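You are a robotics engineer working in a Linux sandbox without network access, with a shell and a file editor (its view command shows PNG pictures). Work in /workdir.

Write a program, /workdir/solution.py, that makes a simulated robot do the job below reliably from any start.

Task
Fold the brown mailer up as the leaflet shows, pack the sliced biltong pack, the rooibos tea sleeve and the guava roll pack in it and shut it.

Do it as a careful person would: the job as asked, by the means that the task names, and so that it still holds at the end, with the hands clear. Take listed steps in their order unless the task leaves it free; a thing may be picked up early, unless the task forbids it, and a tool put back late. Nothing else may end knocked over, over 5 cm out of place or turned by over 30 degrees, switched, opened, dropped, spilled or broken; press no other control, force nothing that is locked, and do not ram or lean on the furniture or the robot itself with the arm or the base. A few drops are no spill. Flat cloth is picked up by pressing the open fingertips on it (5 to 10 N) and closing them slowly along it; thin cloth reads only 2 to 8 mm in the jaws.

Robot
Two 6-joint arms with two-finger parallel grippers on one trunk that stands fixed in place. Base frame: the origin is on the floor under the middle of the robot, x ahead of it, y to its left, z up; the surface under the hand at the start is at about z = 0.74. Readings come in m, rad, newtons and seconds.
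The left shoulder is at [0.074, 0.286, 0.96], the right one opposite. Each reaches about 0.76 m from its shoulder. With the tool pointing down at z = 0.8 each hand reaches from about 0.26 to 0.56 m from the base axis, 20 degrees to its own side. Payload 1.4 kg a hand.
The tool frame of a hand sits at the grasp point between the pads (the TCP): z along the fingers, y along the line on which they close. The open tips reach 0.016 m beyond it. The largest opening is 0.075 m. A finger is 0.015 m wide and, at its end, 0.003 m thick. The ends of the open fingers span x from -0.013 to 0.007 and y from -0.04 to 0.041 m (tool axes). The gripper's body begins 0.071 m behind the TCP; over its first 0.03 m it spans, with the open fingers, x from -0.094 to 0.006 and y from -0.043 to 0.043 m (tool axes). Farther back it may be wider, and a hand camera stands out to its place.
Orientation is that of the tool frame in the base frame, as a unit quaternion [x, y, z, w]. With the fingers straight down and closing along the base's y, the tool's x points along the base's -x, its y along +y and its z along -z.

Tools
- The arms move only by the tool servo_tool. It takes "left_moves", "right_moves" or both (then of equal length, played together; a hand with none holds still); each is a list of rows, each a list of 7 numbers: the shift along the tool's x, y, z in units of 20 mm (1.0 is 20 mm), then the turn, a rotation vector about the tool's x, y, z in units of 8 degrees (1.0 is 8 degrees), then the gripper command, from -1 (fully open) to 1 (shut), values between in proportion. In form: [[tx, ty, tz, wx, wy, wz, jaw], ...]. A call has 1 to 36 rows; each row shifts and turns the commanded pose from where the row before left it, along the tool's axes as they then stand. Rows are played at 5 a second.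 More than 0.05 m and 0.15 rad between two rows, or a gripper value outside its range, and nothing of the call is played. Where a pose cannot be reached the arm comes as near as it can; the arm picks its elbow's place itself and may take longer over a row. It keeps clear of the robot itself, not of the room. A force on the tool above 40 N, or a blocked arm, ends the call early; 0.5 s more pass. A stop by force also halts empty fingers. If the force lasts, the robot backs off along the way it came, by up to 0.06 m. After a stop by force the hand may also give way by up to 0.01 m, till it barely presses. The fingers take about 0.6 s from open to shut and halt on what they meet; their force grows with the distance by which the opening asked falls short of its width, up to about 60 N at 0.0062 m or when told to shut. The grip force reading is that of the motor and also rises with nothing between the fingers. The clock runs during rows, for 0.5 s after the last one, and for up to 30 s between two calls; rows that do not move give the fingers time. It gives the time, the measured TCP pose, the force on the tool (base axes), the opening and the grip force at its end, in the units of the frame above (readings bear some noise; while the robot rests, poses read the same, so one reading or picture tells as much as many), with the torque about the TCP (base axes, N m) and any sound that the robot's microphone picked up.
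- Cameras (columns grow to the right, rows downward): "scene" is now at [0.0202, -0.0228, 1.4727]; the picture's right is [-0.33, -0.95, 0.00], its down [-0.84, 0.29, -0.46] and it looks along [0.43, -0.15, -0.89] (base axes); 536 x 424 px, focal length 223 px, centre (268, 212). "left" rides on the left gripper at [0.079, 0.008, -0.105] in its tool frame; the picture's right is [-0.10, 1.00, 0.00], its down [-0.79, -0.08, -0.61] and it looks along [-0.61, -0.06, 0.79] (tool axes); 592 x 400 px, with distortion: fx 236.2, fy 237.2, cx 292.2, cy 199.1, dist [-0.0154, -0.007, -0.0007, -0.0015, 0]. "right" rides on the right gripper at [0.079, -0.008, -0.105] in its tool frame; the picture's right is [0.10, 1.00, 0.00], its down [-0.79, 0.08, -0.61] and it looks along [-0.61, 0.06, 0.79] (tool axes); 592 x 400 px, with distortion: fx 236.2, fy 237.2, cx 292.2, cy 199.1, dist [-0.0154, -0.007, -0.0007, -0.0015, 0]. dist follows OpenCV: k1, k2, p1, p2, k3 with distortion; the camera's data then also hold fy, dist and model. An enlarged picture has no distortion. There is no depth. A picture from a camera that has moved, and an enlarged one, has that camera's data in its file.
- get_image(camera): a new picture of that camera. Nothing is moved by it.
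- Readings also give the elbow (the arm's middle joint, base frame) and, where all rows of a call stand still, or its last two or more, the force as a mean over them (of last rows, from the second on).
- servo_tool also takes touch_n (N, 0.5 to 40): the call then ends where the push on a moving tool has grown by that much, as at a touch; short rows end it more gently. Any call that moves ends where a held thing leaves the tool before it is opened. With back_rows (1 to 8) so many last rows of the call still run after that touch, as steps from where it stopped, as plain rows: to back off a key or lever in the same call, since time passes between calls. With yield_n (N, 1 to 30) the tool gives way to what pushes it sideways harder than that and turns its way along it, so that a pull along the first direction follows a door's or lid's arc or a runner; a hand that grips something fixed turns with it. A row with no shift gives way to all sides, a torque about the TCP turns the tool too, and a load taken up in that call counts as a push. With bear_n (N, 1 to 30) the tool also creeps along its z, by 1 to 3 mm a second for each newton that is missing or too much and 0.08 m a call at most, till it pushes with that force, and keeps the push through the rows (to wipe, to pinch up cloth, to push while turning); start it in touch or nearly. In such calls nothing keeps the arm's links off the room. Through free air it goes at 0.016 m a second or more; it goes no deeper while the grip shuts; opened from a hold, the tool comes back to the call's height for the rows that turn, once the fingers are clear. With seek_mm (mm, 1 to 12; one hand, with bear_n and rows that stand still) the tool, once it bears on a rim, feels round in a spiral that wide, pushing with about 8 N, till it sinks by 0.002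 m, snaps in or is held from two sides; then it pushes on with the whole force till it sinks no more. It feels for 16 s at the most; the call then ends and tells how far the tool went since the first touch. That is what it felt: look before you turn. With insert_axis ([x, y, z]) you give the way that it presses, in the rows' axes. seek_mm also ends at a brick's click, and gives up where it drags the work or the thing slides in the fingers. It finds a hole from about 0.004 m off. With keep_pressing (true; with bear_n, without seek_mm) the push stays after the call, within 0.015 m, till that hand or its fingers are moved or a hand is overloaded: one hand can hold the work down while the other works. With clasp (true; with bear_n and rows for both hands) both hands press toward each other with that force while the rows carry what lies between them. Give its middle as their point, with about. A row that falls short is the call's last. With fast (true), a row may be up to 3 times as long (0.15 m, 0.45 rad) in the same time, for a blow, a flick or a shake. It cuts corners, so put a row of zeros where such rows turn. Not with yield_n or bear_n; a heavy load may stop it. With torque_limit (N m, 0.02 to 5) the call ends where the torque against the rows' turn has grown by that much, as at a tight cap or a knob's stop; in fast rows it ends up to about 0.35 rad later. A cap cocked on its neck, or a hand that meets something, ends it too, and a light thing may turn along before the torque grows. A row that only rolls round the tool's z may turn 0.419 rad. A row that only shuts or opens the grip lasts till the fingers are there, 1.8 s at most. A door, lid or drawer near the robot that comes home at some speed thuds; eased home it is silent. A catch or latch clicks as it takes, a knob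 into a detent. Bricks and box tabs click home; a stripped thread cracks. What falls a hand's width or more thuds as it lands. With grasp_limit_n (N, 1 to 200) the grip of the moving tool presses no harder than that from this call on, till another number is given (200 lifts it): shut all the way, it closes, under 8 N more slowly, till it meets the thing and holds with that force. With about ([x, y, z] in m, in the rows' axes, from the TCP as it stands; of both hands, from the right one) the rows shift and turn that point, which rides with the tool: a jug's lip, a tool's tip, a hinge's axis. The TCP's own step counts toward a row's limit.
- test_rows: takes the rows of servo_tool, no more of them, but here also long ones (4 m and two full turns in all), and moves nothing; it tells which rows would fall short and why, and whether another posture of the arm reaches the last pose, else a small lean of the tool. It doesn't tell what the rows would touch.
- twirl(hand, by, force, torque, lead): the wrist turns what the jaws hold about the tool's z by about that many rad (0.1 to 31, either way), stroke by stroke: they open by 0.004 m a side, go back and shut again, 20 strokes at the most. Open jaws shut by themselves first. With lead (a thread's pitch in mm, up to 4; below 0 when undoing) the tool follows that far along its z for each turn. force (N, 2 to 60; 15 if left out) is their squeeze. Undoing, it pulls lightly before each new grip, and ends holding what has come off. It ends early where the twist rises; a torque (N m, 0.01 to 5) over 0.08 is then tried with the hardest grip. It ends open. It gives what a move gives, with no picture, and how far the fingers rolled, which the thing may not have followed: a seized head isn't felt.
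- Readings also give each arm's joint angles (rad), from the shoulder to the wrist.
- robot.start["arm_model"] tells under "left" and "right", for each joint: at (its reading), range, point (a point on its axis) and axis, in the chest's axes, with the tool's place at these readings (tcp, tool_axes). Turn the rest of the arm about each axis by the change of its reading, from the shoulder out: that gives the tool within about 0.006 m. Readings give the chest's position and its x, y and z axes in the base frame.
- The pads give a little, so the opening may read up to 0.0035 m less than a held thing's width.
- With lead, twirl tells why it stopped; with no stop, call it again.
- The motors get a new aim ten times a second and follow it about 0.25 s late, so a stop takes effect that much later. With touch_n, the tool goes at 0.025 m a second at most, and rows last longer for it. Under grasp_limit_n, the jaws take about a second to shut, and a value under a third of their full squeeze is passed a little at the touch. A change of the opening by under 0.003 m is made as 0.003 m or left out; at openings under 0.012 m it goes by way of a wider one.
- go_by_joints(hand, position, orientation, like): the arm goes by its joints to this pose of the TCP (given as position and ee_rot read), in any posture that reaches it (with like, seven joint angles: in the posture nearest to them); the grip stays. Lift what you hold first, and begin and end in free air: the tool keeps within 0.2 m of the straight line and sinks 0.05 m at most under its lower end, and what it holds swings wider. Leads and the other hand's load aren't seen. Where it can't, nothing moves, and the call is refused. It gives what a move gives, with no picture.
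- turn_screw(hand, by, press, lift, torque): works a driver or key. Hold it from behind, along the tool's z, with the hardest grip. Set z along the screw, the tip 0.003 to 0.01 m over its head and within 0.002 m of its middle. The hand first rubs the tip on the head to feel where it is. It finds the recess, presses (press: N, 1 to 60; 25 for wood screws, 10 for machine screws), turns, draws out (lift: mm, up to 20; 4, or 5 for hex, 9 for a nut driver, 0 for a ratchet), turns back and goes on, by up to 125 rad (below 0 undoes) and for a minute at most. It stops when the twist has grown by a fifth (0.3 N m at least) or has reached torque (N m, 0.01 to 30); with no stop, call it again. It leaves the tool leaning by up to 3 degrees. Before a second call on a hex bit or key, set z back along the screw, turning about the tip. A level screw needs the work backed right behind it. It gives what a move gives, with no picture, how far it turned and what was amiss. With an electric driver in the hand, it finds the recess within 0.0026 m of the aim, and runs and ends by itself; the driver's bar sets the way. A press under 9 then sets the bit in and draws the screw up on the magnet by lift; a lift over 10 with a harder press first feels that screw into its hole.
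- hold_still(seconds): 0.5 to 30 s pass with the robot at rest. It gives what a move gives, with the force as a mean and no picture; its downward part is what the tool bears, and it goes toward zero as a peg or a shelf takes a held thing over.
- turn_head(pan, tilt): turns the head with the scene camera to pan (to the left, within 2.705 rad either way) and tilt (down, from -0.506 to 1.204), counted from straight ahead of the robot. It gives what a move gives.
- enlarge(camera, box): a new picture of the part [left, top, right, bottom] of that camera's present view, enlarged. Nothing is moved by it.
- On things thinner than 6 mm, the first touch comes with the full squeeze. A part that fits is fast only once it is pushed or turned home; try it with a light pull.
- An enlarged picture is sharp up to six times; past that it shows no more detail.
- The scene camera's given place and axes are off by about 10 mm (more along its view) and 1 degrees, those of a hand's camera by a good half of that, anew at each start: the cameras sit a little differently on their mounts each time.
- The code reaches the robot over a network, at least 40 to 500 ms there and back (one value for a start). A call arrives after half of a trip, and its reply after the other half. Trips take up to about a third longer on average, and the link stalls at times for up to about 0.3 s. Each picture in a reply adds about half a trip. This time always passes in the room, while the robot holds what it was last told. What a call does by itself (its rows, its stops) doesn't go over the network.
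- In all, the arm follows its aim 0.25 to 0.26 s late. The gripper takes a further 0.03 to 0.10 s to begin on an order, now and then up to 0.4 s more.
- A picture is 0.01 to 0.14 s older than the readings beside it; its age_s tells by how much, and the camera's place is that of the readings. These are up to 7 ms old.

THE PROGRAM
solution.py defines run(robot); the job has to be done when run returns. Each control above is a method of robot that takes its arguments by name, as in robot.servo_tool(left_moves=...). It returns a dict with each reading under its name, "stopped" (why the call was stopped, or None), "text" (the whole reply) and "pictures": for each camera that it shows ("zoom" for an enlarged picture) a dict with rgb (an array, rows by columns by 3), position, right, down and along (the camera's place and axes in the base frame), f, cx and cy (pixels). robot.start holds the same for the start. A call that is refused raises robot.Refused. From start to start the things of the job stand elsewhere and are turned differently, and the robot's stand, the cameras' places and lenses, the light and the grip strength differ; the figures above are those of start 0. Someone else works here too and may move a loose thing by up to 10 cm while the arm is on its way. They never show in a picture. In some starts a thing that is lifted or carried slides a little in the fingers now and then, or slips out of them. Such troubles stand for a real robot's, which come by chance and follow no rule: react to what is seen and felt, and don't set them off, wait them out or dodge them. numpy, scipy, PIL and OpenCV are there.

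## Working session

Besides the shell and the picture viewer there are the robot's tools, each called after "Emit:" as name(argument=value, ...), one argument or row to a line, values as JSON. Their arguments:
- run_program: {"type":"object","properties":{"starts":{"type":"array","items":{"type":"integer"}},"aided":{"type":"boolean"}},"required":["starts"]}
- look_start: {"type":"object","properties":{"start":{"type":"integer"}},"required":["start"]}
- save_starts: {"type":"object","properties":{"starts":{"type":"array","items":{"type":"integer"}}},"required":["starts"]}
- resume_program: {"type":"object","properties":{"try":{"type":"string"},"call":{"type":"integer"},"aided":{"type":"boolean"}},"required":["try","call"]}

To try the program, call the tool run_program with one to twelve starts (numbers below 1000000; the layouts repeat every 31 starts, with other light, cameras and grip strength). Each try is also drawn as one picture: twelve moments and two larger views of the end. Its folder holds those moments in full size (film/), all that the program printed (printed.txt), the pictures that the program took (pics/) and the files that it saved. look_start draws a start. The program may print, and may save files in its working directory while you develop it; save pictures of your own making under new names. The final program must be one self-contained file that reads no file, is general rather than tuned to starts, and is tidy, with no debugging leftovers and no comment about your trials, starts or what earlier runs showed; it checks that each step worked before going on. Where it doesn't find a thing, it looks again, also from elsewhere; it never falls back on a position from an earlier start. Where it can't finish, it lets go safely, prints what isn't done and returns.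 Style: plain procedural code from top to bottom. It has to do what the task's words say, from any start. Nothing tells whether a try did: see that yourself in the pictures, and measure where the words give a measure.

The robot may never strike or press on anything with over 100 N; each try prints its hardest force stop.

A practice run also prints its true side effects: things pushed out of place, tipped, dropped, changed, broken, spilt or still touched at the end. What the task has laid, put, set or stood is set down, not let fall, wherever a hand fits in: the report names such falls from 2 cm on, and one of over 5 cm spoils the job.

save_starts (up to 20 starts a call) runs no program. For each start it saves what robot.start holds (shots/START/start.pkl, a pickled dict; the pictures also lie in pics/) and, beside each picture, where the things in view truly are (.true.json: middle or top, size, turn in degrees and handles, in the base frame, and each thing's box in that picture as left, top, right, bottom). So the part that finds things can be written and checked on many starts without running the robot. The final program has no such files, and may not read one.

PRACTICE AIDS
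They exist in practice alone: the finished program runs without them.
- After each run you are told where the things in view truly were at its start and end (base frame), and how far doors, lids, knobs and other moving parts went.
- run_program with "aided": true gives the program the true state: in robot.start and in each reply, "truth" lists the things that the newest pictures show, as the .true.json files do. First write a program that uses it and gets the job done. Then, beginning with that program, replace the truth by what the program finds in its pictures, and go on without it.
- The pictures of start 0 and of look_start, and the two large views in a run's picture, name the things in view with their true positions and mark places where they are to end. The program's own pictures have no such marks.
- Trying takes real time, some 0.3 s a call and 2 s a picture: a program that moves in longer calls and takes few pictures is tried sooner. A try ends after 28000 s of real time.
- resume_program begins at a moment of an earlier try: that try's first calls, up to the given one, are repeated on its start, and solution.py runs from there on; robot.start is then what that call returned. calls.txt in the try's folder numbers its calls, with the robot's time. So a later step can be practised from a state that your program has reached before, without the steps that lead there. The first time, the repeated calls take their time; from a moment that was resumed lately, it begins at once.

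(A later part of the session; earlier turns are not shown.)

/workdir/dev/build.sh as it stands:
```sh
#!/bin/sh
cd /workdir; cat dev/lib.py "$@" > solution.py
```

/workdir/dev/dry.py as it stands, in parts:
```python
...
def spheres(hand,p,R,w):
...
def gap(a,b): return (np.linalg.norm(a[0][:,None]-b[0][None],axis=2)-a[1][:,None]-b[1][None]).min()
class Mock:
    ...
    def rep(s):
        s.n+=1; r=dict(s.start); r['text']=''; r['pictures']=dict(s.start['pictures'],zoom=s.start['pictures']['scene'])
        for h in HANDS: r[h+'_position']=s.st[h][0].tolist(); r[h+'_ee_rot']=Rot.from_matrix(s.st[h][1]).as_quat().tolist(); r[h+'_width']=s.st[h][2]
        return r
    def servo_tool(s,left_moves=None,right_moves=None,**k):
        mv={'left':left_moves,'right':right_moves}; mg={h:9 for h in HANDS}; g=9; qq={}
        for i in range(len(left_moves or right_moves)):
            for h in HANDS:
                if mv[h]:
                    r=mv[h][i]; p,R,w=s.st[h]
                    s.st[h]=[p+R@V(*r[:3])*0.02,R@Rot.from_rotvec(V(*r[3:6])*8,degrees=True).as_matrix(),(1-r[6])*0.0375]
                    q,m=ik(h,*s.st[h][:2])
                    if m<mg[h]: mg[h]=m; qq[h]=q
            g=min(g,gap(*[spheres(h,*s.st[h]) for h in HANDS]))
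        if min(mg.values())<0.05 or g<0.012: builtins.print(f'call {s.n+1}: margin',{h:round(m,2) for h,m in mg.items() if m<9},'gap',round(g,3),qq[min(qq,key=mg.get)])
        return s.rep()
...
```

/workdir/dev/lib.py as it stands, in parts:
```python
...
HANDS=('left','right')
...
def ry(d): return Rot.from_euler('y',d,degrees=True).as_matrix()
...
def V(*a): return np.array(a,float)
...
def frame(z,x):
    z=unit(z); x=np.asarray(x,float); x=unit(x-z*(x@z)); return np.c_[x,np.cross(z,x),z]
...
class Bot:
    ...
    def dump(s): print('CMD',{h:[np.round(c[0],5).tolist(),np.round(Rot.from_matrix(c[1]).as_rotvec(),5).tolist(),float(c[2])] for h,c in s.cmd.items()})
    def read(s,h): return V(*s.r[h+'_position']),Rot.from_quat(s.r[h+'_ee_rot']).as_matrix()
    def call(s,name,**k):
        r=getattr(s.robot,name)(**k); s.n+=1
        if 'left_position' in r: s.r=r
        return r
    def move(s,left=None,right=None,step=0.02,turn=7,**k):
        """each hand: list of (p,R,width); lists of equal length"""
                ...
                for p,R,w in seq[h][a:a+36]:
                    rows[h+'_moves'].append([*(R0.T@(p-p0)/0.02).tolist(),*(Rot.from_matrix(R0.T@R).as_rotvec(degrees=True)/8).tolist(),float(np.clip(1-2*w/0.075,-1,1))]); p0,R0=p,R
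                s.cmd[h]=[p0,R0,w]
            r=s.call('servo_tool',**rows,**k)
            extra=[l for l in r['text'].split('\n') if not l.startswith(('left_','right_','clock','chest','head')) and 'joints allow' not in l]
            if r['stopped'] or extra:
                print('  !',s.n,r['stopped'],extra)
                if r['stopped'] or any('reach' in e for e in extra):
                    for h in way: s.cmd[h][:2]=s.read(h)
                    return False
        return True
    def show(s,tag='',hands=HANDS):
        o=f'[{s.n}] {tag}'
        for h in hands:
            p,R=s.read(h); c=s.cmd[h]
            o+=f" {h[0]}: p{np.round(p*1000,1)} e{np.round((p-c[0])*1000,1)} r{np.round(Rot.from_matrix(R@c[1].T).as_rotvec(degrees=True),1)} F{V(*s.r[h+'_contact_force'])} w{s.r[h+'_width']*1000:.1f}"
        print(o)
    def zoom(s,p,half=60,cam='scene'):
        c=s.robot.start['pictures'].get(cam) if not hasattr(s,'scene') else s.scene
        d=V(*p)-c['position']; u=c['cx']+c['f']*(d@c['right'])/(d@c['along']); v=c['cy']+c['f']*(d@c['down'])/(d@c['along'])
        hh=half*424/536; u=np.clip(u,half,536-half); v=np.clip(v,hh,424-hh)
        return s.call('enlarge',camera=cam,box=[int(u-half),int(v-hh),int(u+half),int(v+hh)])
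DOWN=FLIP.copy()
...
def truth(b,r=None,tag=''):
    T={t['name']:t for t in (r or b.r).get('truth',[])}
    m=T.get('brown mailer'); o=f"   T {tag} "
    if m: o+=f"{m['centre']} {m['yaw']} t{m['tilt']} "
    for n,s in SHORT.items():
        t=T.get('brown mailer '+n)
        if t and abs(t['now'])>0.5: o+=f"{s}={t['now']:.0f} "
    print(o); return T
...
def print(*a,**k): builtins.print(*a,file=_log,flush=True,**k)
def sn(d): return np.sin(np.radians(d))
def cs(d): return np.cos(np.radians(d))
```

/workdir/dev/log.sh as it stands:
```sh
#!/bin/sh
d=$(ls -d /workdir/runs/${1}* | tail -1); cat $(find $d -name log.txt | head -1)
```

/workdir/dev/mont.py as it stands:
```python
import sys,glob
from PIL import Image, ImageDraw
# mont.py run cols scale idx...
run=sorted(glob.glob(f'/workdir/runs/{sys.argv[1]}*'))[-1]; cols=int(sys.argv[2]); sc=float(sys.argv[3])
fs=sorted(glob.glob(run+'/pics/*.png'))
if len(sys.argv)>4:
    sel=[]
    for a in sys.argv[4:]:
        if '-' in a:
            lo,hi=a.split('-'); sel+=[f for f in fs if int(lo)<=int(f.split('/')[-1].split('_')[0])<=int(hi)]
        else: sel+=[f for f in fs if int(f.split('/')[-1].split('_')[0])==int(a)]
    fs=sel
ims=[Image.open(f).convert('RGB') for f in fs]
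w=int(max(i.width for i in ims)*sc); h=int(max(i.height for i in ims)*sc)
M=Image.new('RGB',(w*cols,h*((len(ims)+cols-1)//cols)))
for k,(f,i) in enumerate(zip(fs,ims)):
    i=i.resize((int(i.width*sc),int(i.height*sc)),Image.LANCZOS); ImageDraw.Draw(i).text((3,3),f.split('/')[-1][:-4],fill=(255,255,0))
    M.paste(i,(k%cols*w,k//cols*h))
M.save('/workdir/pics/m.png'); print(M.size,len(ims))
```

```bash
cd /workdir; dev/log.sh "" | cut -c1-200; python3 dev/mont.py 009 2 1 5-90
```

```text
[4] hold l: p[386.9  74.7 753.4] e[ 1.9 -0.3 23.4] r[-1.5  0.2  0.9] F[-0.5  2.8  8.4] w0.0 r: p[ 330.3 -298.6  884.1] e[0.3 1.4 4.1] r[-0.  -0.6 -0. ] F[0.7 0.6 1.1] w0.0
  ! 6 None ["right hand out of reach, approached as far as the arm can: row 17 (row 17: the arm would meet the robot's body; short by 0.004 m and 0.017 rad)"]
[6] down r: p[ 195.9 -104.7  822. ] e[0. 0. 0.] r[0. 0. 0.] F[ 0.2 -1.8  0.2] w0.0
  ! 7 None ["right hand out of reach, approached as far as the arm can: row 1 (row 1: the arm would meet the robot's body; short by 0.003 m and 0.017 rad)"]
[7] in r: p[ 195.9 -104.6  822. ] e[0. 0. 0.] r[0. 0. 0.] F[ 0.  -0.8  0.8] w0.0
   T  [0.338, -0.008, 0.741] -90.0 t0 
  ! 8 None ["right hand out of reach, approached as far as the arm can: row 1 (row 1: the arm would meet the robot's body; short by 0.003 m and 0.017 rad)"]
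[8] up r: p[ 195.9 -104.5  822. ] e[0. 0. 0.] r[0. 0. 0.] F[-0.6 -2.1 -0.5] w0.0
   T  [0.338, -0.008, 0.741] -90.0 t0 
[10] up r: p[232.8 -73.  805.2] e[-1.7  2.   0.2] r[-0.1 -0.4  0.6] F[-1.9 -2.1  0.1] w0.0
   T  [0.338, -0.008, 0.741] -90.0 t0 
[11] 70 r: p[252.  -72.2 807.6] e[-1.2  2.8  0.7] r[ 0.1 -0.9  0.6] F[-1.5 -2.   0.2] w0.0
   T  [0.338, -0.008, 0.741] -90.0 t0 
  ! 12 None ["right hand out of reach, approached as far as the arm can: row 4 (row 4: the arm would meet the robot's body; short by 0.003 m and 0.0 rad)"]
   T rel [0.338, -0.008, 0.741] -90.0 t0 
   T rel+5 [0.338, -0.008, 0.742] -90.0 t0 
  ! 14 None ["right hand out of reach, approached as far as the arm can: row 1 (row 1: the arm would meet the robot's body; short by 0.01 m and 0.0 rad)"]
[15] 90 r: p[268.6 -76.4 808.7] e[-2.4 -1.4 -1.3] r[ 0.1 -1.1  0. ] F[-0.8 -0.9 -0.3] w0.0
   T  [0.338, -0.008, 0.742] -90.0 t0 
  ! 16 None ["right hand out of reach, approached as far as the arm can: row 6 (row 6: the arm would meet the robot's body; short by 0.006 m and 0.0 rad)"]
   T rel [0.338, -0.008, 0.742] -90.0 t0 
   T rel+5 [0.338, -0.008, 0.742] -90.0 t0 
  ! 18 None ["right hand out of reach, approached as far as the arm can: row 1 (row 1: the arm would meet the robot's body; short by 0.009 m and 0.0 rad)"]
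[19] 110 r: p[286.2 -78.  806.2] e[-2.6 -3.  -0.7] r[-0.3 -0.9  0. ] F[-2.6 -1.9  0.3] w0.0
   T  [0.338, -0.008, 0.742] -90.0 t0 
  ! 20 None ["right hand out of reach, approached as far as the arm can: row 8 (row 8: the arm would meet the robot's body; short by 0.004 m and 0.0 rad)"]
   T rel [0.338, -0.008, 0.742] -90.0 t0 
   T rel+5 [0.338, -0.009, 0.742] -90.0 t0 
  ! 22 None ["right hand out of reach, approached as far as the arm can: row 1 (row 1: the arm would meet the robot's body; short by 0.008 m and 0.0 rad)"]
[23] 130 r: p[301.  -78.9 800.9] e[-3.5 -3.9  3. ] r[-0.1 -0.8 -0.1] F[-1.7 -1.5  1.2] w0.0
   T  [0.338, -0.009, 0.742] -90.0 t0 
  ! 25 None ["right hand out of reach, approached as far as the arm can: row 10 (row 10: the arm would meet the robot's body; short by 0.003 m and 0.0 rad)"]
   T rel [0.337, -0.009, 0.742] -90.0 t0 
   T rel+5 [0.337, -0.009, 0.742] -90.0 t0 
  ! 27 None ["right hand out of reach, approached as far as the arm can: row 1 (row 1: the arm would meet the robot's body; short by 0.009 m and 0.0 rad)"]
[28] 150 r: p[312.8 -77.6 787.6] e[-3.3 -2.6  3.6] r[-0.1 -0.7 -0.1] F[-2.1 -1.5  0.6] w0.0
   T  [0.337, -0.009, 0.742] -90.0 t0 
  ! 29 None ["right hand out of reach, approached as far as the arm can: row 12 (row 12: the arm would meet the robot's body; short by 0.004 m and 0.0 rad)"]
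   T rel [0.337, -0.009, 0.742] -90.0 t0 
   T rel+5 [0.337, -0.009, 0.742] -90.0 t0 
  ! 31 None ["right hand out of reach, approached as far as the arm can: row 1 (row 1: the arm would meet the robot's body; short by 0.008 m and 0.0 rad)"]
   T rel+30 [0.337, -0.01, 0.742] -90.0 t0 
CMD {'left': [[0.385, 0.075, 0.73], [-0.09788, -2.7922, 0.7734], 0.0], 'right': [[0.2323, -0.0753, 0.7974], [-2.03278, 2.02986, -0.35873], 0.0]}
(1072, 848) 4
```

```bash
cd /workdir; python3 - <<'E'
s=open('dev/dry.py').read()
s=s.replace("            g=min(g,gap(","            for h in HANDS:\n                P,r=spheres(h,*s.st[h]); g=min(g,(np.hypot(np.maximum(P[:,0]-0.165,0),np.maximum(abs(P[:,2]-0.895)-0.015,0))-r).min())\n            g=min(g,gap(")
open('dev/dry.py','w').write(s)
s=open('dev/lib.py').read()
s=s.replace("for h in way: s.cmd[h][:2]=s.read(h)\n                    return False","for h in way: s.cmd[h][:2]=s.read(h)\n                    s.bad=getattr(s,'bad',0)+1\n                    if s.bad>=3: raise RuntimeError('too many stops')\n                    return False")
open('dev/lib.py','w').write(s)
E
python3 dev/dry.py 20 | head -4
cat > dev/e4.py <<'E'
def run(robot):
    b=Bot(robot)
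    b.move(left=(V(0.33,0.2,0.88),DOWN,0.0),right=(V(0.33,-0.3,0.88),DOWN,0.0),step=0.04)
    b.call('turn_head',pan=0,tilt=1.1); b.scene=b.call('get_image',camera='scene')['pictures']['scene']
    RL=frame(V(-0.1,-0.7,-1),V(-1,0,0))
    b.move(left=[(V(0.44,0.07,0.80),RL,0.0),(V(0.44,0.07,0.73),RL,0.0)],step=0.03); b.show('hold')
    R=ry(-20)@frame(V(0,0,-1),V(-0.3,-1,0)); c=V(0,0,0.016); y=-0.085
    hx=0.3445
    def at(x,z): return (V(x,y,z)-R@c,R,0.0)
    def arc(ph,r): return at(hx-r*cs(ph),0.743+r*sn(ph))
    b.move(right=[at(0.26,0.80),at(0.255,0.734)],step=0.025,turn=8); b.show('down',['right'])
    b.move(right=at(0.283,0.737),step=0.006); b.show('in',['right']); truth(b)
    b.move(right=[at(0.285,0.752),arc(25,0.063),arc(45,0.063)],step=0.006); b.show('up',['right']); truth(b)
    b.zoom(V(0.34,0,0.76),60)
    b.move(right=at(0.31,0.79),step=0.006); b.show('up',['right']); truth(b)
    for ph in (70,90,110,130,150):
        b.move(right=[arc(a,0.052) for a in range(70,ph+1,20)],step=0.02); b.show(f'{ph}',['right']); truth(b)
        if ph==130: b.zoom(V(0.34,0,0.76),60)
        b.move(right=[arc(a,0.052) for a in range(ph,60,-20)]+[at(0.27,0.775)],step=0.02); truth(b,tag='rel')
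        b.call('hold_still',seconds=2); truth(b,tag='rel+2')
        b.move(right=[at(0.29,0.765)],step=0.02)
    b.call('hold_still',seconds=10); truth(b,tag='rel+10')
    b.dump()
E
dev/build.sh dev/e4.py; echo; python3 dev/dry.py 29
```

```text
call 6: margin {'right': np.float64(0.63)} gap -0.036 [ 0.058  0.198  2.027  0.903 -0.015  0.023]
call 7: margin {'right': np.float64(0.69)} gap -0.035 [ 1.329  0.472  2.365  0.217 -0.338  0.257]
call 8: margin {'right': np.float64(0.71)} gap -0.034 [ 1.237  0.461  2.34   0.222 -0.329  0.353]
call 10: margin {'right': np.float64(0.78)} gap -0.009 [ 1.175  0.317  2.276  0.409 -0.321  0.418]

call 5: margin {'right': np.float64(0.66)} gap 0.006 [ 0.101  0.193  2.044  0.876 -0.023  0.026]
call 6: margin {'right': np.float64(0.75)} gap 0.011 [ 1.042  0.491  2.303  0.167 -0.3    0.264]
dry: calls 31
```

Emit:
run_program(
  starts=[29],
  aided=true,
)

```text
start 29: the program ran to its end; ended at 62 s after 31 calls; force stops 0; side effects: home parcel is still touched; picture: runs/010_start29/film.png
truly, at the start (base frame, m): brown mailer middle [0.405, -0.014, 0.741], turned -89.0 degrees; sliced biltong pack middle [0.619, 0.365, 0.748], turned -82.0 degrees; brown mailer inside top [0.409, -0.014, 0.743], turned -89.0 degrees; rooibos tea sleeve middle [0.627, -0.298, 0.749], turned 152.0 degrees; guava roll pack middle [0.371, -0.407, 0.748], turned -63.0 degrees; brown mailer left front ear middle [0.306, 0.111, 0.741], turned to -0.0 degrees (shut 90.0, open 0.0); brown mailer left outer wall middle [0.402, 0.126, 0.741], turned to 0.0 degrees (shut 90.0, open 0.0); brown mailer left wall top middle [0.401, 0.165, 0.741], turned to 0.0 degrees (shut 90.0, open 0.0); brown mailer right front ear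 middle [0.312, -0.144, 0.741], turned to -0.0 degrees (shut 90.0, open 0.0); brown mailer front wall middle [0.308, -0.017, 0.741], turned to 0.0 degrees (shut 90.0, open 0.0); brown mailer left inner wall middle [0.4, 0.205, 0.741], turned to 0.0 degrees (shut 90.0, open 0.0); brown mailer right outer wall middle [0.409, -0.154, 0.741], turned to -0.0 degrees (shut 90.0, open 0.0); brown mailer right wall top middle [0.41, -0.194, 0.741], turned to 0.0 degrees (shut 90.0, open 0.0); brown mailer left back ear middle [0.499, 0.116, 0.741], turned to 0.0 degrees (shut 90.0, open 0.0); brown mailer right inner wall middle [0.411, -0.233, 0.741], turned to 0.0 degrees (shut 90.0, open 0.0); brown mailer back wall middle [0.504, -0.012, 0.741], turned to -0.0 degrees (shut 90.0, open 0.0)
truly, at the end (base frame, m): brown mailer middle [0.407, -0.017, 0.741], turned -89.0 degrees; sliced biltong pack middle [0.619, 0.365, 0.748], turned -82.0 degrees; brown mailer inside top [0.411, -0.017, 0.743], turned -89.0 degrees; rooibos tea sleeve middle [0.627, -0.298, 0.749], turned 152.0 degrees; guava roll pack middle [0.371, -0.407, 0.748], turned -63.0 degrees; brown mailer left outer wall middle [0.403, 0.123, 0.741], turned to 0.0 degrees (shut 90.0, open 0.0); brown mailer left back ear middle [0.5, 0.113, 0.742], turned to 0.0 degrees (shut 90.0, open 0.0); brown mailer front wall middle [0.309, -0.02, 0.742], turned to 0.0 degrees (shut 90.0, open 0.0); brown mailer left wall top middle [0.402, 0.162, 0.742], turned to -0.0 degrees (shut 90.0, open 0.0); brown mailer right front ear middle [0.313, -0.147, 0.742], turned to -0.0 degrees (shut 90.0, open 0.0); brown mailer back wall middle [0.505, -0.015, 0.741], turned to 0.0 degrees (shut 90.0, open 0.0); brown mailer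 left inner wall middle [0.401, 0.202, 0.742], turned to -0.0 degrees (shut 90.0, open 0.0); brown mailer left front ear middle [0.307, 0.108, 0.742], turned to 0.0 degrees (shut 90.0, open 0.0); brown mailer left lid wing middle [0.598, 0.107, 0.742], turned to 0.0 degrees (shut 90.0, open 0.0); brown mailer right outer wall middle [0.41, -0.157, 0.742], turned to 0.0 degrees (shut 90.0, open 0.0); brown mailer lid middle [0.601, -0.012, 0.742], turned to -0.0 degrees (shut 90.0, open 0.0)
truly, parts that move: brown mailer left front ear turns from 90 (shut) to 0 (open) degrees: -0 at the start, -0 to -0 on the way, 0 at the end; brown mailer left outer wall turns from 90 (shut) to 0 (open) degrees: 0 at the start, 0 to 0 on the way, 0 at the end; brown mailer left wall top turns from 90 (shut) to 0 (open) degrees: 0 at the start, 0 to 0 on the way, -0 at the end; brown mailer right front ear turns from 90 (shut) to 0 (open) degrees: -0 at the start, -0 to -0 on the way, -0 at the end; brown mailer front wall turns from 90 (shut) to 0 (open) degrees: 0 at the start, 0 to 0 on the way, 0 at the end; brown mailer left inner wall turns from 90 (shut) to 0 (open) degrees: 0 at the start, 0 to 0 on the way, -0 at the end; brown mailer right outer wall turns from 90 (shut) to 0 (open) degrees: -0 at the start, -0 to -0 on the way, 0 at the end; brown mailer right wall top turns from 90 (shut) to 0 (open) degrees: 0 at the start, 0 to 0 on the way, -0 at the end
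```

```bash
cd /workdir; dev/log.sh "" | cut -c1-200; python3 dev/mont.py 010 2 1 5-90
```

```text
[4] hold l: p[440.2  68.  752. ] e[ 0.2 -2.  22. ] r[-1.9  0.3  0.1] F[-4.4  2.7  7.3] w0.0 r: p[ 329.  -299.2  881.3] e[-1.   0.8  1.3] r[-0.2 -0.3 -0.2] F[-0.5  0.9  1. ] w0.0
[5] down r: p[254.5 -85.  756.2] e[5.  0.  7.2] r[-0.3 -0.8  1.4] F[ 2.8 -0.9  3.6] w0.0
[6] in r: p[276.2 -86.8 753.1] e[-1.3 -1.8  1.1] r[-0.  -0.4  0.1] F[-0.6 -1.   0.4] w0.0
   T  [0.406, -0.017, 0.741] -89.0 t0 
[7] up r: p[291.4 -89.2 796.9] e[-3.1 -4.2 -5.7] r[-0.9  0.1 -0. ] F[-0.5  0.4 -1.7] w0.0
   T  [0.406, -0.017, 0.741] -89.0 t0 
[9] up r: p[301.9 -87.7 801.3] e[-2.6 -2.7 -3.7] r[-0.4 -0.1 -0. ] F[-0.6 -0.7 -0.8] w0.0
   T  [0.406, -0.017, 0.741] -89.0 t0 
[10] 70 r: p[319.9 -84.8 808. ] e[-1.3  0.2  1.1] r[ 0.3 -0.8 -0.1] F[-2.1 -1.4  1.2] w0.0
   T  [0.406, -0.017, 0.741] -89.0 t0 
   T rel [0.406, -0.017, 0.741] -89.0 t0 
   T rel+2 [0.406, -0.017, 0.741] -89.0 t0 
[14] 90 r: p[336.9 -83.  809. ] e[-2.1  2.  -1. ] r[ 0.1 -0.6 -0.1] F[-1.7 -1.6  0.7] w0.0
   T  [0.406, -0.017, 0.741] -89.0 t0 
   T rel [0.406, -0.017, 0.741] -89.0 t0 
   T rel+2 [0.406, -0.017, 0.741] -89.0 t0 
[18] 110 r: p[352.6 -85.4 809.1] e[-4.2 -0.4  2.2] r[-0.1 -0.5 -0.1] F[-3.  -2.2  0.3] w0.0
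   T  [0.406, -0.017, 0.741] -89.0 t0 
   T rel [0.406, -0.017, 0.741] -89.0 t0 
   T rel+2 [0.406, -0.017, 0.741] -89.0 t0 
[22] 130 r: p[368.6 -87.2 797.3] e[-3.9 -2.2 -0.6] r[-0.7  0.1 -0.1] F[-2.1 -1.7  1. ] w0.0
   T  [0.406, -0.017, 0.741] -89.0 t0 
   T rel [0.406, -0.017, 0.741] -89.0 t0 
   T rel+2 [0.406, -0.017, 0.741] -89.0 t0 
[27] 150 r: p[380.4 -86.7 786. ] e[-3.7 -1.7  2. ] r[-0.5 -0.  -0.1] F[-3.  -1.9  1.7] w0.0
   T  [0.406, -0.017, 0.741] -89.0 t0 
   T rel [0.406, -0.017, 0.741] -89.0 t0 
   T rel+2 [0.406, -0.017, 0.741] -89.0 t0 
   T rel+10 [0.407, -0.017, 0.741] -89.0 t0 
CMD {'left': [[0.44, 0.07, 0.73], [-0.03766, -2.92168, 0.92098], 0.0], 'right': [[0.28453, -0.085, 0.78004], [-1.69906, 2.28359, -0.29959], 0.0]}
(1072, 424) 2
```

```bash
cd /workdir; ls runs/010*/film; python3 - <<'E'
from PIL import Image
import glob
fs=sorted(glob.glob('/workdir/runs/010*/film/*.png'))
print(Image.open(fs[0]).size)
E
```

```text
00_0s.png
01_3s.png
02_9s.png
03_15s.png
04_20s.png
05_27s.png
06_34s.png
07_40s.png
08_46s.png
09_52s.png
10_62s.png
11_62s.png
(640, 400)
```

View /workdir/pics/m.png

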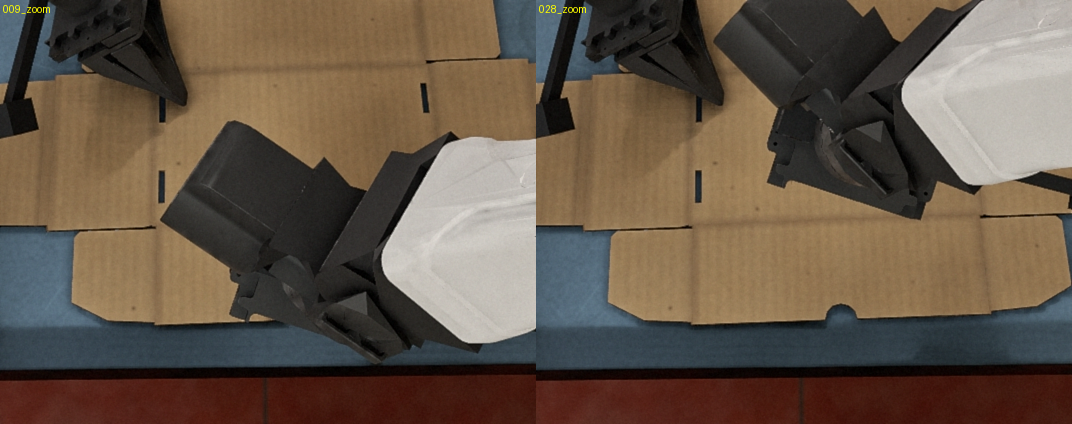

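```bash
cd /workdir; cat >> dev/lib.py <<'E'
import pickle
_pics=[]
def snap(b,cam):
    r=b.call('get_image',camera=cam); pickle.dump({k:v for k,v in r.items()},open(f'snap{b.n:03d}.pkl','wb')); return r
E
cat > dev/e4.py <<'E'
def run(robot):
    b=Bot(robot)
    b.move(left=(V(0.33,0.2,0.88),DOWN,0.0),right=(V(0.33,-0.3,0.88),DOWN,0.0),step=0.04)
    b.call('turn_head',pan=0,tilt=1.1); b.scene=b.call('get_image',camera='scene')['pictures']['scene']
    RL=frame(V(-0.1,-0.7,-1),V(-1,0,0))
    b.move(left=[(V(0.44,0.07,0.80),RL,0.0),(V(0.44,0.07,0.73),RL,0.0)],step=0.03); b.show('hold')
    snap(b,'left')
    R=ry(-20)@frame(V(0,0,-1),V(-0.3,-1,0)); c=V(0,0,0.016); y=-0.085
    hx=0.3445
    def at(x,z): return (V(x,y,z)-R@c,R,0.0)
    def arc(ph,r): return at(hx-r*cs(ph),0.743+r*sn(ph))
    b.move(right=[at(0.26,0.80),at(0.255,0.765)],step=0.025,turn=8); b.show('down',['right'])
    snap(b,'right')
    b.move(right=[at(0.255,0.73)],step=0.01); b.show('down',['right'])
    snap(b,'right')
    b.move(right=at(0.283,0.732),step=0.006); b.show('in',['right']); truth(b)
    snap(b,'right')
    b.move(right=at(0.295,0.734),step=0.006); b.show('in',['right']); truth(b)
    snap(b,'right')
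    hx+=0.010
    b.move(right=[at(0.297,0.752),arc(25,0.06),arc(45,0.06)],step=0.006); b.show('up',['right']); truth(b)
    snap(b,'right')
    b.move(right=at(0.32,0.79),step=0.006); b.show('up',['right']); truth(b)
    if not [t for t in b.r['truth'] if t['name'].endswith('front wall') and t['now']>20]: return
    for ph in (70,90,110,130,150):
        b.move(right=[arc(a,0.052) for a in range(70,ph+1,20)],step=0.02); b.show(f'{ph}',['right']); truth(b)
        b.move(right=[arc(a,0.052) for a in range(ph,60,-20)]+[at(0.27,0.775)],step=0.02); truth(b,tag='rel')
        b.call('hold_still',seconds=2); truth(b,tag='rel+2')
        b.move(right=[at(0.29,0.765)],step=0.02)
    b.call('hold_still',seconds=10); truth(b,tag='rel+10')
    snap(b,'right')
    b.dump()
E
dev/build.sh dev/e4.py; echo; python3 dev/dry.py 29
```

```text
call 8: margin {'right': np.float64(0.74)} gap 0.006 [ 1.059  0.501  2.315  0.149 -0.303  0.248]
call 10: margin {'right': np.float64(0.75)} gap 0.011 [ 1.042  0.506  2.304  0.15  -0.3    0.264]
dry: calls 16
```

Emit:
run_program(
  starts=[29],
  aided=true,
)

```text
start 29: the program ran to its end; ended at 19 s after 16 calls; force stops 0; side effects: home parcel is still touched; picture: runs/011_start29/film.png
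truly, at the start (base frame, m): brown mailer middle [0.405, -0.014, 0.741], turned -89.0 degrees; sliced biltong pack middle [0.619, 0.365, 0.748], turned -82.0 degrees; brown mailer inside top [0.409, -0.014, 0.743], turned -89.0 degrees; rooibos tea sleeve middle [0.627, -0.298, 0.749], turned 152.0 degrees; guava roll pack middle [0.371, -0.407, 0.748], turned -63.0 degrees; brown mailer left front ear middle [0.306, 0.111, 0.741], turned to -0.0 degrees (shut 90.0, open 0.0); brown mailer left outer wall middle [0.402, 0.126, 0.741], turned to 0.0 degrees (shut 90.0, open 0.0); brown mailer left wall top middle [0.401, 0.165, 0.741], turned to 0.0 degrees (shut 90.0, open 0.0); brown mailer right front ear middle [0.312, -0.144, 0.741], turned to -0.0 degrees (shut 90.0, open 0.0); brown mailer front wall middle [0.308, -0.017, 0.741], turned to 0.0 degrees (shut 90.0, open 0.0); brown mailer left inner wall middle [0.4, 0.205, 0.741], turned to 0.0 degrees (shut 90.0, open 0.0); brown mailer right outer wall middle [0.409, -0.154, 0.741], turned to -0.0 degrees (shut 90.0, open 0.0); brown mailer right wall top middle [0.41, -0.194, 0.741], turned to 0.0 degrees (shut 90.0, open 0.0); brown mailer left back ear middle [0.499, 0.116, 0.741], turned to 0.0 degrees (shut 90.0, open 0.0); brown mailer right inner wall middle [0.411, -0.233, 0.741], turned to 0.0 degrees (shut 90.0, open 0.0); brown mailer back wall middle [0.504, -0.012, 0.741], turned to -0.0 degrees (shut 90.0, open 0.0)
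truly, at the end (base frame, m): brown mailer middle [0.407, -0.018, 0.741], turned -89.0 degrees; sliced biltong pack middle [0.619, 0.365, 0.748], turned -82.0 degrees; brown mailer inside top [0.411, -0.018, 0.743], turned -89.0 degrees; rooibos tea sleeve middle [0.627, -0.298, 0.749], turned 152.0 degrees; guava roll pack middle [0.371, -0.407, 0.748], turned -63.0 degrees; brown mailer left outer wall middle [0.403, 0.122, 0.741], turned to 0.0 degrees (shut 90.0, open 0.0); brown mailer left back ear middle [0.5, 0.112, 0.742], turned to 0.0 degrees (shut 90.0, open 0.0); brown mailer front wall middle [0.309, -0.02, 0.742], turned to -0.0 degrees (shut 90.0, open 0.0); brown mailer left wall top middle [0.402, 0.162, 0.742], turned to -0.0 degrees (shut 90.0, open 0.0); brown mailer back wall middle [0.505, -0.015, 0.741], turned to 0.0 degrees (shut 90.0, open 0.0); brown mailer right front ear middle [0.313, -0.148, 0.742], turned to 0.0 degrees (shut 90.0, open 0.0); brown mailer left inner wall middle [0.401, 0.201, 0.742], turned to -0.0 degrees (shut 90.0, open 0.0); brown mailer left front ear middle [0.307, 0.107, 0.741], turned to 0.0 degrees (shut 90.0, open 0.0); brown mailer left lid wing middle [0.598, 0.106, 0.742], turned to 0.0 degrees (shut 90.0, open 0.0); brown mailer right outer wall middle [0.41, -0.158, 0.742], turned to 0.0 degrees (shut 90.0, open 0.0); brown mailer lid middle [0.601, -0.013, 0.742], turned to -0.0 degrees (shut 90.0, open 0.0)
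truly, parts that move: brown mailer left front ear turns from 90 (shut) to 0 (open) degrees: -0 at the start, -0 to -0 on the way, 0 at the end; brown mailer left outer wall turns from 90 (shut) to 0 (open) degrees: 0 at the start, 0 to 0 on the way, 0 at the end; brown mailer left wall top turns from 90 (shut) to 0 (open) degrees: 0 at the start, 0 to 0 on the way, -0 at the end; brown mailer right front ear turns from 90 (shut) to 0 (open) degrees: -0 at the start, -0 to -0 on the way, 0 at the end; brown mailer front wall turns from 90 (shut) to 0 (open) degrees: 0 at the start, 0 to 0 on the way, -0 at the end; brown mailer left inner wall turns from 90 (shut) to 0 (open) degrees: 0 at the start, 0 to 0 on the way, -0 at the end; brown mailer right outer wall turns from 90 (shut) to 0 (open) degrees: -0 at the start, -0 to -0 on the way, 0 at the end; brown mailer right wall top turns from 90 (shut) to 0 (open) degrees: 0 at the start, 0 to 0 on the way, -0 at the end
```

```bash
cd /workdir; dev/log.sh "" | cut -c1-200; python3 dev/mont.py 011 3 0.9 5-90
```

```text
[4] hold l: p[439.8  67.2 752.3] e[-0.2 -2.8 22.3] r[-1.8 -0.  -0.1] F[-2.6  2.4  6.7] w0.0 r: p[ 329.9 -299.   881.3] e[-0.1  1.   1.3] r[-0.3 -0.2 -0.1] F[-0.3  0.9  1. ] w0.0
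[6] down r: p[250.5 -85.5 783.5] e[ 1.  -0.5  3.5] r[ 0.4 -0.1 -0.2] F[0.5 0.  0.9] w0.0
[8] down r: p[255.  -84.8 752.8] e[5.5 0.2 7.8] r[-0.9 -0.7  1.8] F[ 2.3 -0.2  4.2] w0.0
[10] in r: p[259.9 -87.2 748.1] e[-17.6  -2.2   1.1] r[-0.6  2.7  0.6] F[-7.5  0.1  6.8] w0.0
   T  [0.407, -0.018, 0.741] -89.0 t0 
[12] in r: p[283.  -87.7 749.5] e[-6.5 -2.7  0.5] r[ 0.3  1.2 -0.3] F[-1.6 -1.1  2.1] w0.0
   T  [0.407, -0.018, 0.741] -89.0 t0 
[14] up r: p[301.6 -86.6 795.4] e[-5.  -1.6 -5.1] r[-0.4  0.6 -0.1] F[-1.1  0.  -1.5] w0.0
   T  [0.407, -0.018, 0.741] -89.0 t0 
[16] up r: p[310.3 -87.3 800.6] e[-4.2 -2.3 -4.4] r[-0.6  0.3 -0.1] F[-0.7  0.2 -0.7] w0.0
   T  [0.407, -0.018, 0.741] -89.0 t0 
(1596, 720) 6
```

View /workdir/pics/m.png

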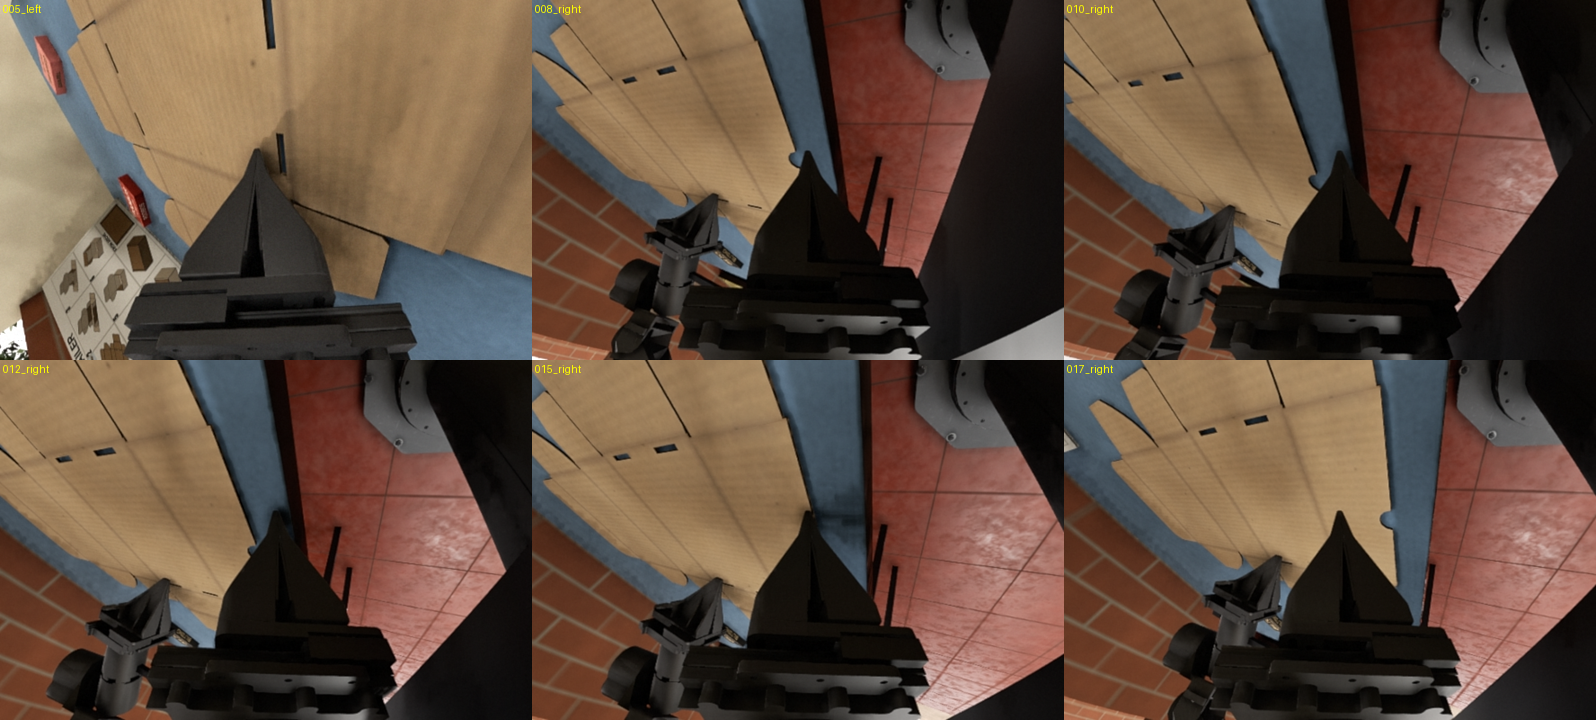

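```bash
cd /workdir; cat > dev/rect.py <<'E'
import json,numpy as np,cv2
from PIL import Image
from scipy.spatial.transform import Rotation as Rot
from scipy.optimize import least_squares
def load(n):
    c=json.load(open(f'runs/005_start20/pics/{n}_zoom.json')); c['rgb']=np.array(Image.open(f'runs/005_start20/pics/{n}_zoom.png').convert('RGB')); return c
def proj(c,P,d=np.zeros(6)):
    W=np.c_[0.338+P[:,1]/1000,-0.005-P[:,0]/1000,np.full(len(P),0.7428)]
    q=(W-c['position']-d[:3])@Rot.from_rotvec(d[3:]).as_matrix()@np.c_[c['right'],c['down'],c['along']]
    return np.c_[c['cx']+c['f']*q[:,0]/q[:,2],c['cy']+c['f']*q[:,1]/q[:,2]]
S=2.5
X,Y=np.meshgrid(np.arange(-275,275,1/S),np.arange(335,-150,-1/S))
def rect(c,d=np.zeros(6)):
    uv=proj(c,np.c_[X.ravel(),Y.ravel()],d).astype(np.float32)-0.5
    return cv2.remap(c['rgb'],uv[:,0].reshape(X.shape),uv[:,1].reshape(X.shape),cv2.INTER_CUBIC)
if __name__=='__main__':
    out=rect(load('007'))
    for n in ('010','008','009'):
        r=rect(load(n)); m=cv2.erode((r.sum(2)>0).astype(np.uint8),np.ones((9,9)))>0; out[m]=r[m]
    Image.fromarray(out).save('pics/rect.png'); print(out.shape)
E
python3 dev/rect.py
```

```text
(1213, 1375, 3)
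```

View /workdir/pics/rect.png

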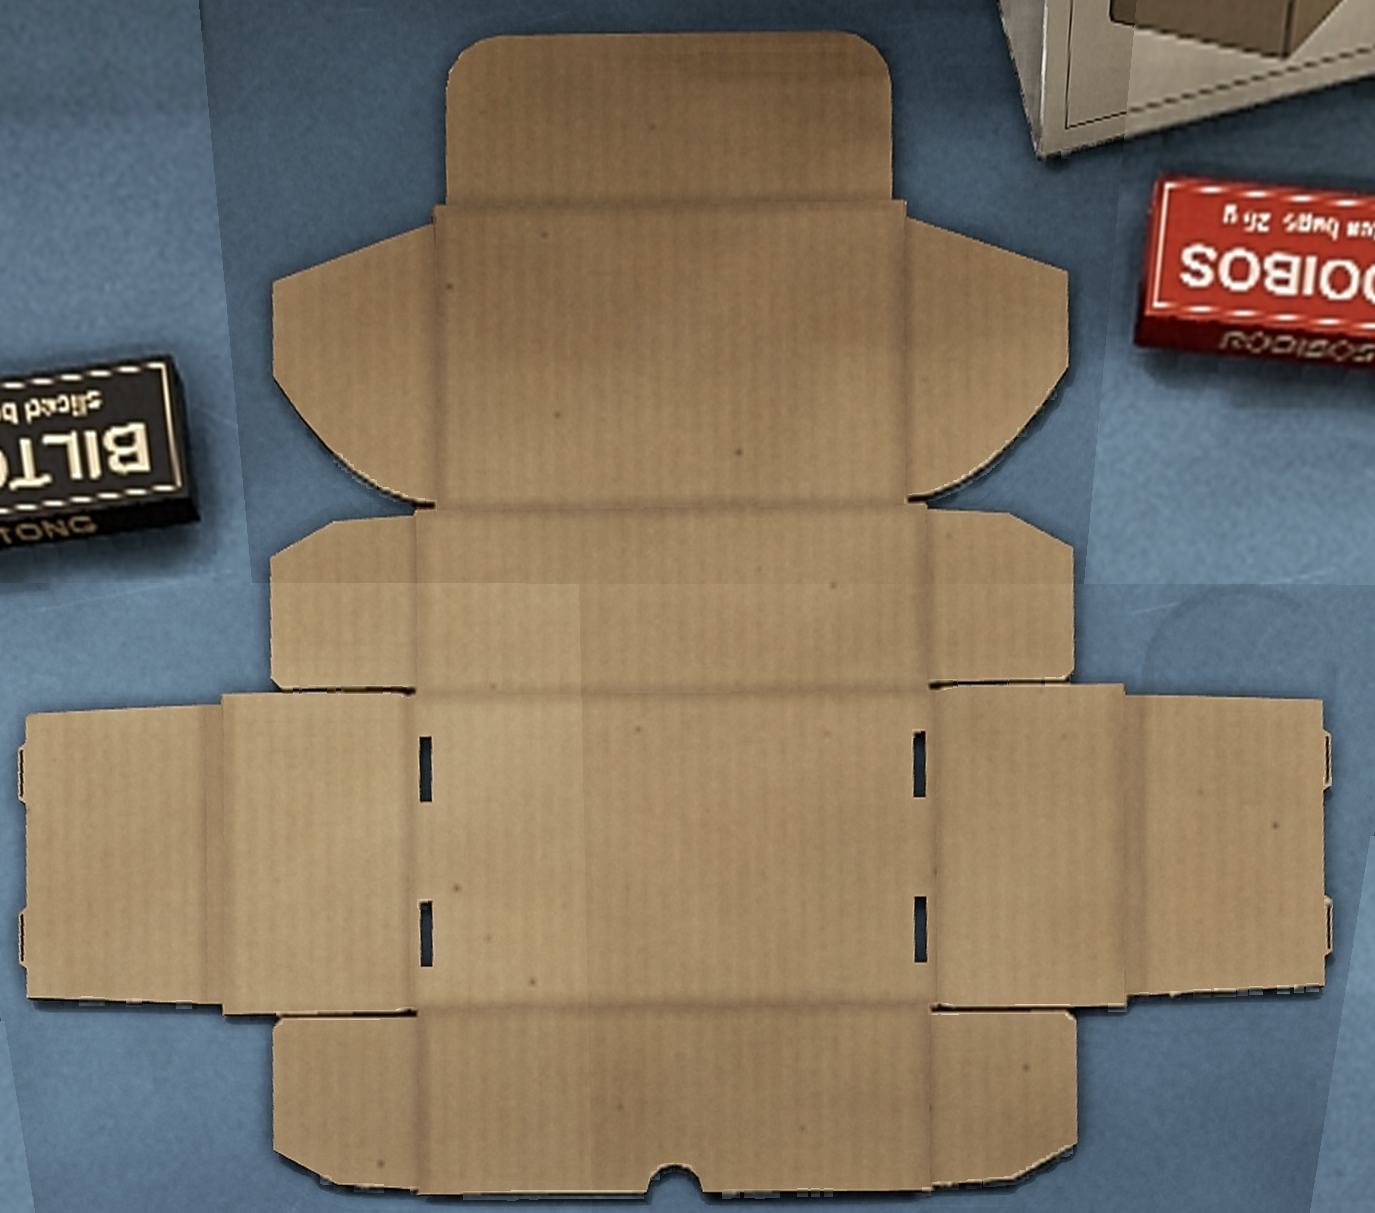

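```bash
cd /workdir; python3 - <<'E'
s=open('dev/e4.py').read()
a=s.index("    def at(x,z)"); 
s=s[:a].replace("    snap(b,'left')\n","")+'''    def at(x,z): return (V(x+0.013,y,z-0.007)-R@c,R,0.0)
    def arc(ph,r): return at(hx-r*cs(ph),0.743+r*sn(ph))
    b.move(right=[at(0.26,0.80),at(0.26,0.735)],step=0.025,turn=8); b.show('down',['right'])
    b.move(right=at(0.29,0.736),step=0.006); b.show('in',['right']); truth(b)
    snap(b,'right')
    b.move(right=[at(0.292,0.755),arc(27,0.06),arc(47,0.06)],step=0.006); b.show('up',['right']); truth(b)
    snap(b,'right')
    b.move(right=at(0.315,0.79),step=0.006); b.show('up',['right']); truth(b)
    if not [t for t in b.r['truth'] if t['name'].endswith('front wall') and t['now']>20]: return
    for ph in (70,90,110,130,150):
        b.move(right=[arc(a,0.052) for a in range(70,ph+1,20)],step=0.02); b.show(f'{ph}',['right']); truth(b)
        b.move(right=[arc(a,0.052) for a in range(ph,60,-20)]+[at(0.27,0.775)],step=0.02); truth(b,tag='rel')
        b.call('hold_still',seconds=2); truth(b,tag='rel+2')
        b.move(right=[at(0.29,0.765)],step=0.02)
    b.call('hold_still',seconds=10); truth(b,tag='rel+10')
    snap(b,'right')
    b.dump()
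'''
open('dev/e4.py','w').write(s)
E
dev/build.sh dev/e4.py; python3 dev/dry.py 29
```

```text
dry: calls 10
```

Emit:
run_program(
  starts=[29],
  aided=true,
)

```text
start 29: the program ran to its end; ended at 16 s after 10 calls; force stops 0; side effects: home parcel is still touched; picture: runs/012_start29/film.png
truly, at the start (base frame, m): brown mailer middle [0.405, -0.014, 0.741], turned -89.0 degrees; sliced biltong pack middle [0.619, 0.365, 0.748], turned -82.0 degrees; brown mailer inside top [0.409, -0.014, 0.743], turned -89.0 degrees; rooibos tea sleeve middle [0.627, -0.298, 0.749], turned 152.0 degrees; guava roll pack middle [0.371, -0.407, 0.748], turned -63.0 degrees; brown mailer left front ear middle [0.306, 0.111, 0.741], turned to -0.0 degrees (shut 90.0, open 0.0); brown mailer left outer wall middle [0.402, 0.126, 0.741], turned to 0.0 degrees (shut 90.0, open 0.0); brown mailer left wall top middle [0.401, 0.165, 0.741], turned to 0.0 degrees (shut 90.0, open 0.0); brown mailer right front ear middle [0.312, -0.144, 0.741], turned to -0.0 degrees (shut 90.0, open 0.0); brown mailer front wall middle [0.308, -0.017, 0.741], turned to 0.0 degrees (shut 90.0, open 0.0); brown mailer left inner wall middle [0.4, 0.205, 0.741], turned to 0.0 degrees (shut 90.0, open 0.0); brown mailer right outer wall middle [0.409, -0.154, 0.741], turned to -0.0 degrees (shut 90.0, open 0.0); brown mailer right wall top middle [0.41, -0.194, 0.741], turned to 0.0 degrees (shut 90.0, open 0.0); brown mailer left back ear middle [0.499, 0.116, 0.741], turned to 0.0 degrees (shut 90.0, open 0.0); brown mailer right inner wall middle [0.411, -0.233, 0.741], turned to 0.0 degrees (shut 90.0, open 0.0); brown mailer back wall middle [0.504, -0.012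, 0.741], turned to -0.0 degrees (shut 90.0, open 0.0)
truly, at the end (base frame, m): brown mailer middle [0.409, -0.019, 0.741], turned -88.0 degrees; sliced biltong pack middle [0.619, 0.365, 0.748], turned -82.0 degrees; brown mailer inside top [0.413, -0.019, 0.743], turned -88.0 degrees; rooibos tea sleeve middle [0.627, -0.298, 0.749], turned 152.0 degrees; guava roll pack middle [0.371, -0.407, 0.748], turned -63.0 degrees; brown mailer left outer wall middle [0.404, 0.121, 0.742], turned to 0.0 degrees (shut 90.0, open 0.0); brown mailer left back ear middle [0.501, 0.112, 0.742], turned to 0.0 degrees (shut 90.0, open 0.0); brown mailer front wall middle [0.311, -0.022, 0.742], turned to -0.0 degrees (shut 90.0, open 0.0); brown mailer left wall top middle [0.402, 0.161, 0.742], turned to -0.0 degrees (shut 90.0, open 0.0); brown mailer right front ear middle [0.317, -0.15, 0.742], turned to 0.0 degrees (shut 90.0, open 0.0); brown mailer back wall middle [0.507, -0.015, 0.741], turned to 0.0 degrees (shut 90.0, open 0.0); brown mailer left inner wall middle [0.401, 0.2, 0.742], turned to -0.0 degrees (shut 90.0, open 0.0); brown mailer left front ear middle [0.308, 0.105, 0.742], turned to 0.0 degrees (shut 90.0, open 0.0); brown mailer right outer wall middle [0.414, -0.159, 0.742], turned to 0.0 degrees (shut 90.0, open 0.0); brown mailer left lid wing middle [0.599, 0.107, 0.742], turned to 0.0 degrees (shut 90.0, open 0.0); brown mailer lid middle [0.603, -0.012, 0.742], turned to 0.0 degrees (shut 90.0, open 0.0)
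truly, parts that move: brown mailer left front ear turns from 90 (shut) to 0 (open) degrees: -0 at the start, -0 to -0 on the way, 0 at the end; brown mailer left outer wall turns from 90 (shut) to 0 (open) degrees: 0 at the start, 0 to 0 on the way, 0 at the end; brown mailer left wall top turns from 90 (shut) to 0 (open) degrees: 0 at the start, 0 to 0 on the way, -0 at the end; brown mailer right front ear turns from 90 (shut) to 0 (open) degrees: -0 at the start, -0 to -0 on the way, 0 at the end; brown mailer front wall turns from 90 (shut) to 0 (open) degrees: 0 at the start, 0 to 0 on the way, -0 at the end; brown mailer left inner wall turns from 90 (shut) to 0 (open) degrees: 0 at the start, 0 to 0 on the way, -0 at the end; brown mailer right outer wall turns from 90 (shut) to 0 (open) degrees: -0 at the start, -0 to -0 on the way, 0 at the end; brown mailer right wall top turns from 90 (shut) to 0 (open) degrees: 0 at the start, 0 to 0 on the way, -0 at the end
```

```bash
cd /workdir; dev/log.sh "" | cut -c1-200; python3 dev/mont.py 012 3 0.8 5-90
```

```text
[4] hold l: p[440.   67.2 752.3] e[ 0.  -2.8 22.3] r[-1.8  0.  -0. ] F[-3.1  2.4  6.1] w0.0 r: p[ 329.  -299.2  881.3] e[-1.   0.8  1.3] r[-0.2 -0.3 -0.2] F[-0.4  0.9  1. ] w0.0
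[5] down r: p[266.8 -85.4 747.1] e[-0.7 -0.4  4.1] r[ 0.4  0.2 -0.1] F[-1.4 -0.6  4.6] w0.0
[6] in r: p[268.7 -83.5 748.5] e[-28.8   1.5   4.5] r[0.3 5.3 1. ] F[-11.1  -0.4  12.3] w0.0
   T  [0.407, -0.018, 0.741] -89.0 t0 
[8] up r: p[307.  -87.4 788.2] e[-4.1 -2.4 -6.7] r[-0.4  0.8 -0. ] F[ 0.2  0.5 -1.1] w0.0
   T  [0.409, -0.019, 0.741] -88.0 t0 
[10] up r: p[320.6 -86.8 794.1] e[-1.9 -1.8 -3.9] r[-0.1  0.1 -0. ] F[-1.1 -1.4 -0.7] w0.0
   T  [0.409, -0.019, 0.741] -88.0 t0 
(1419, 320) 2
```

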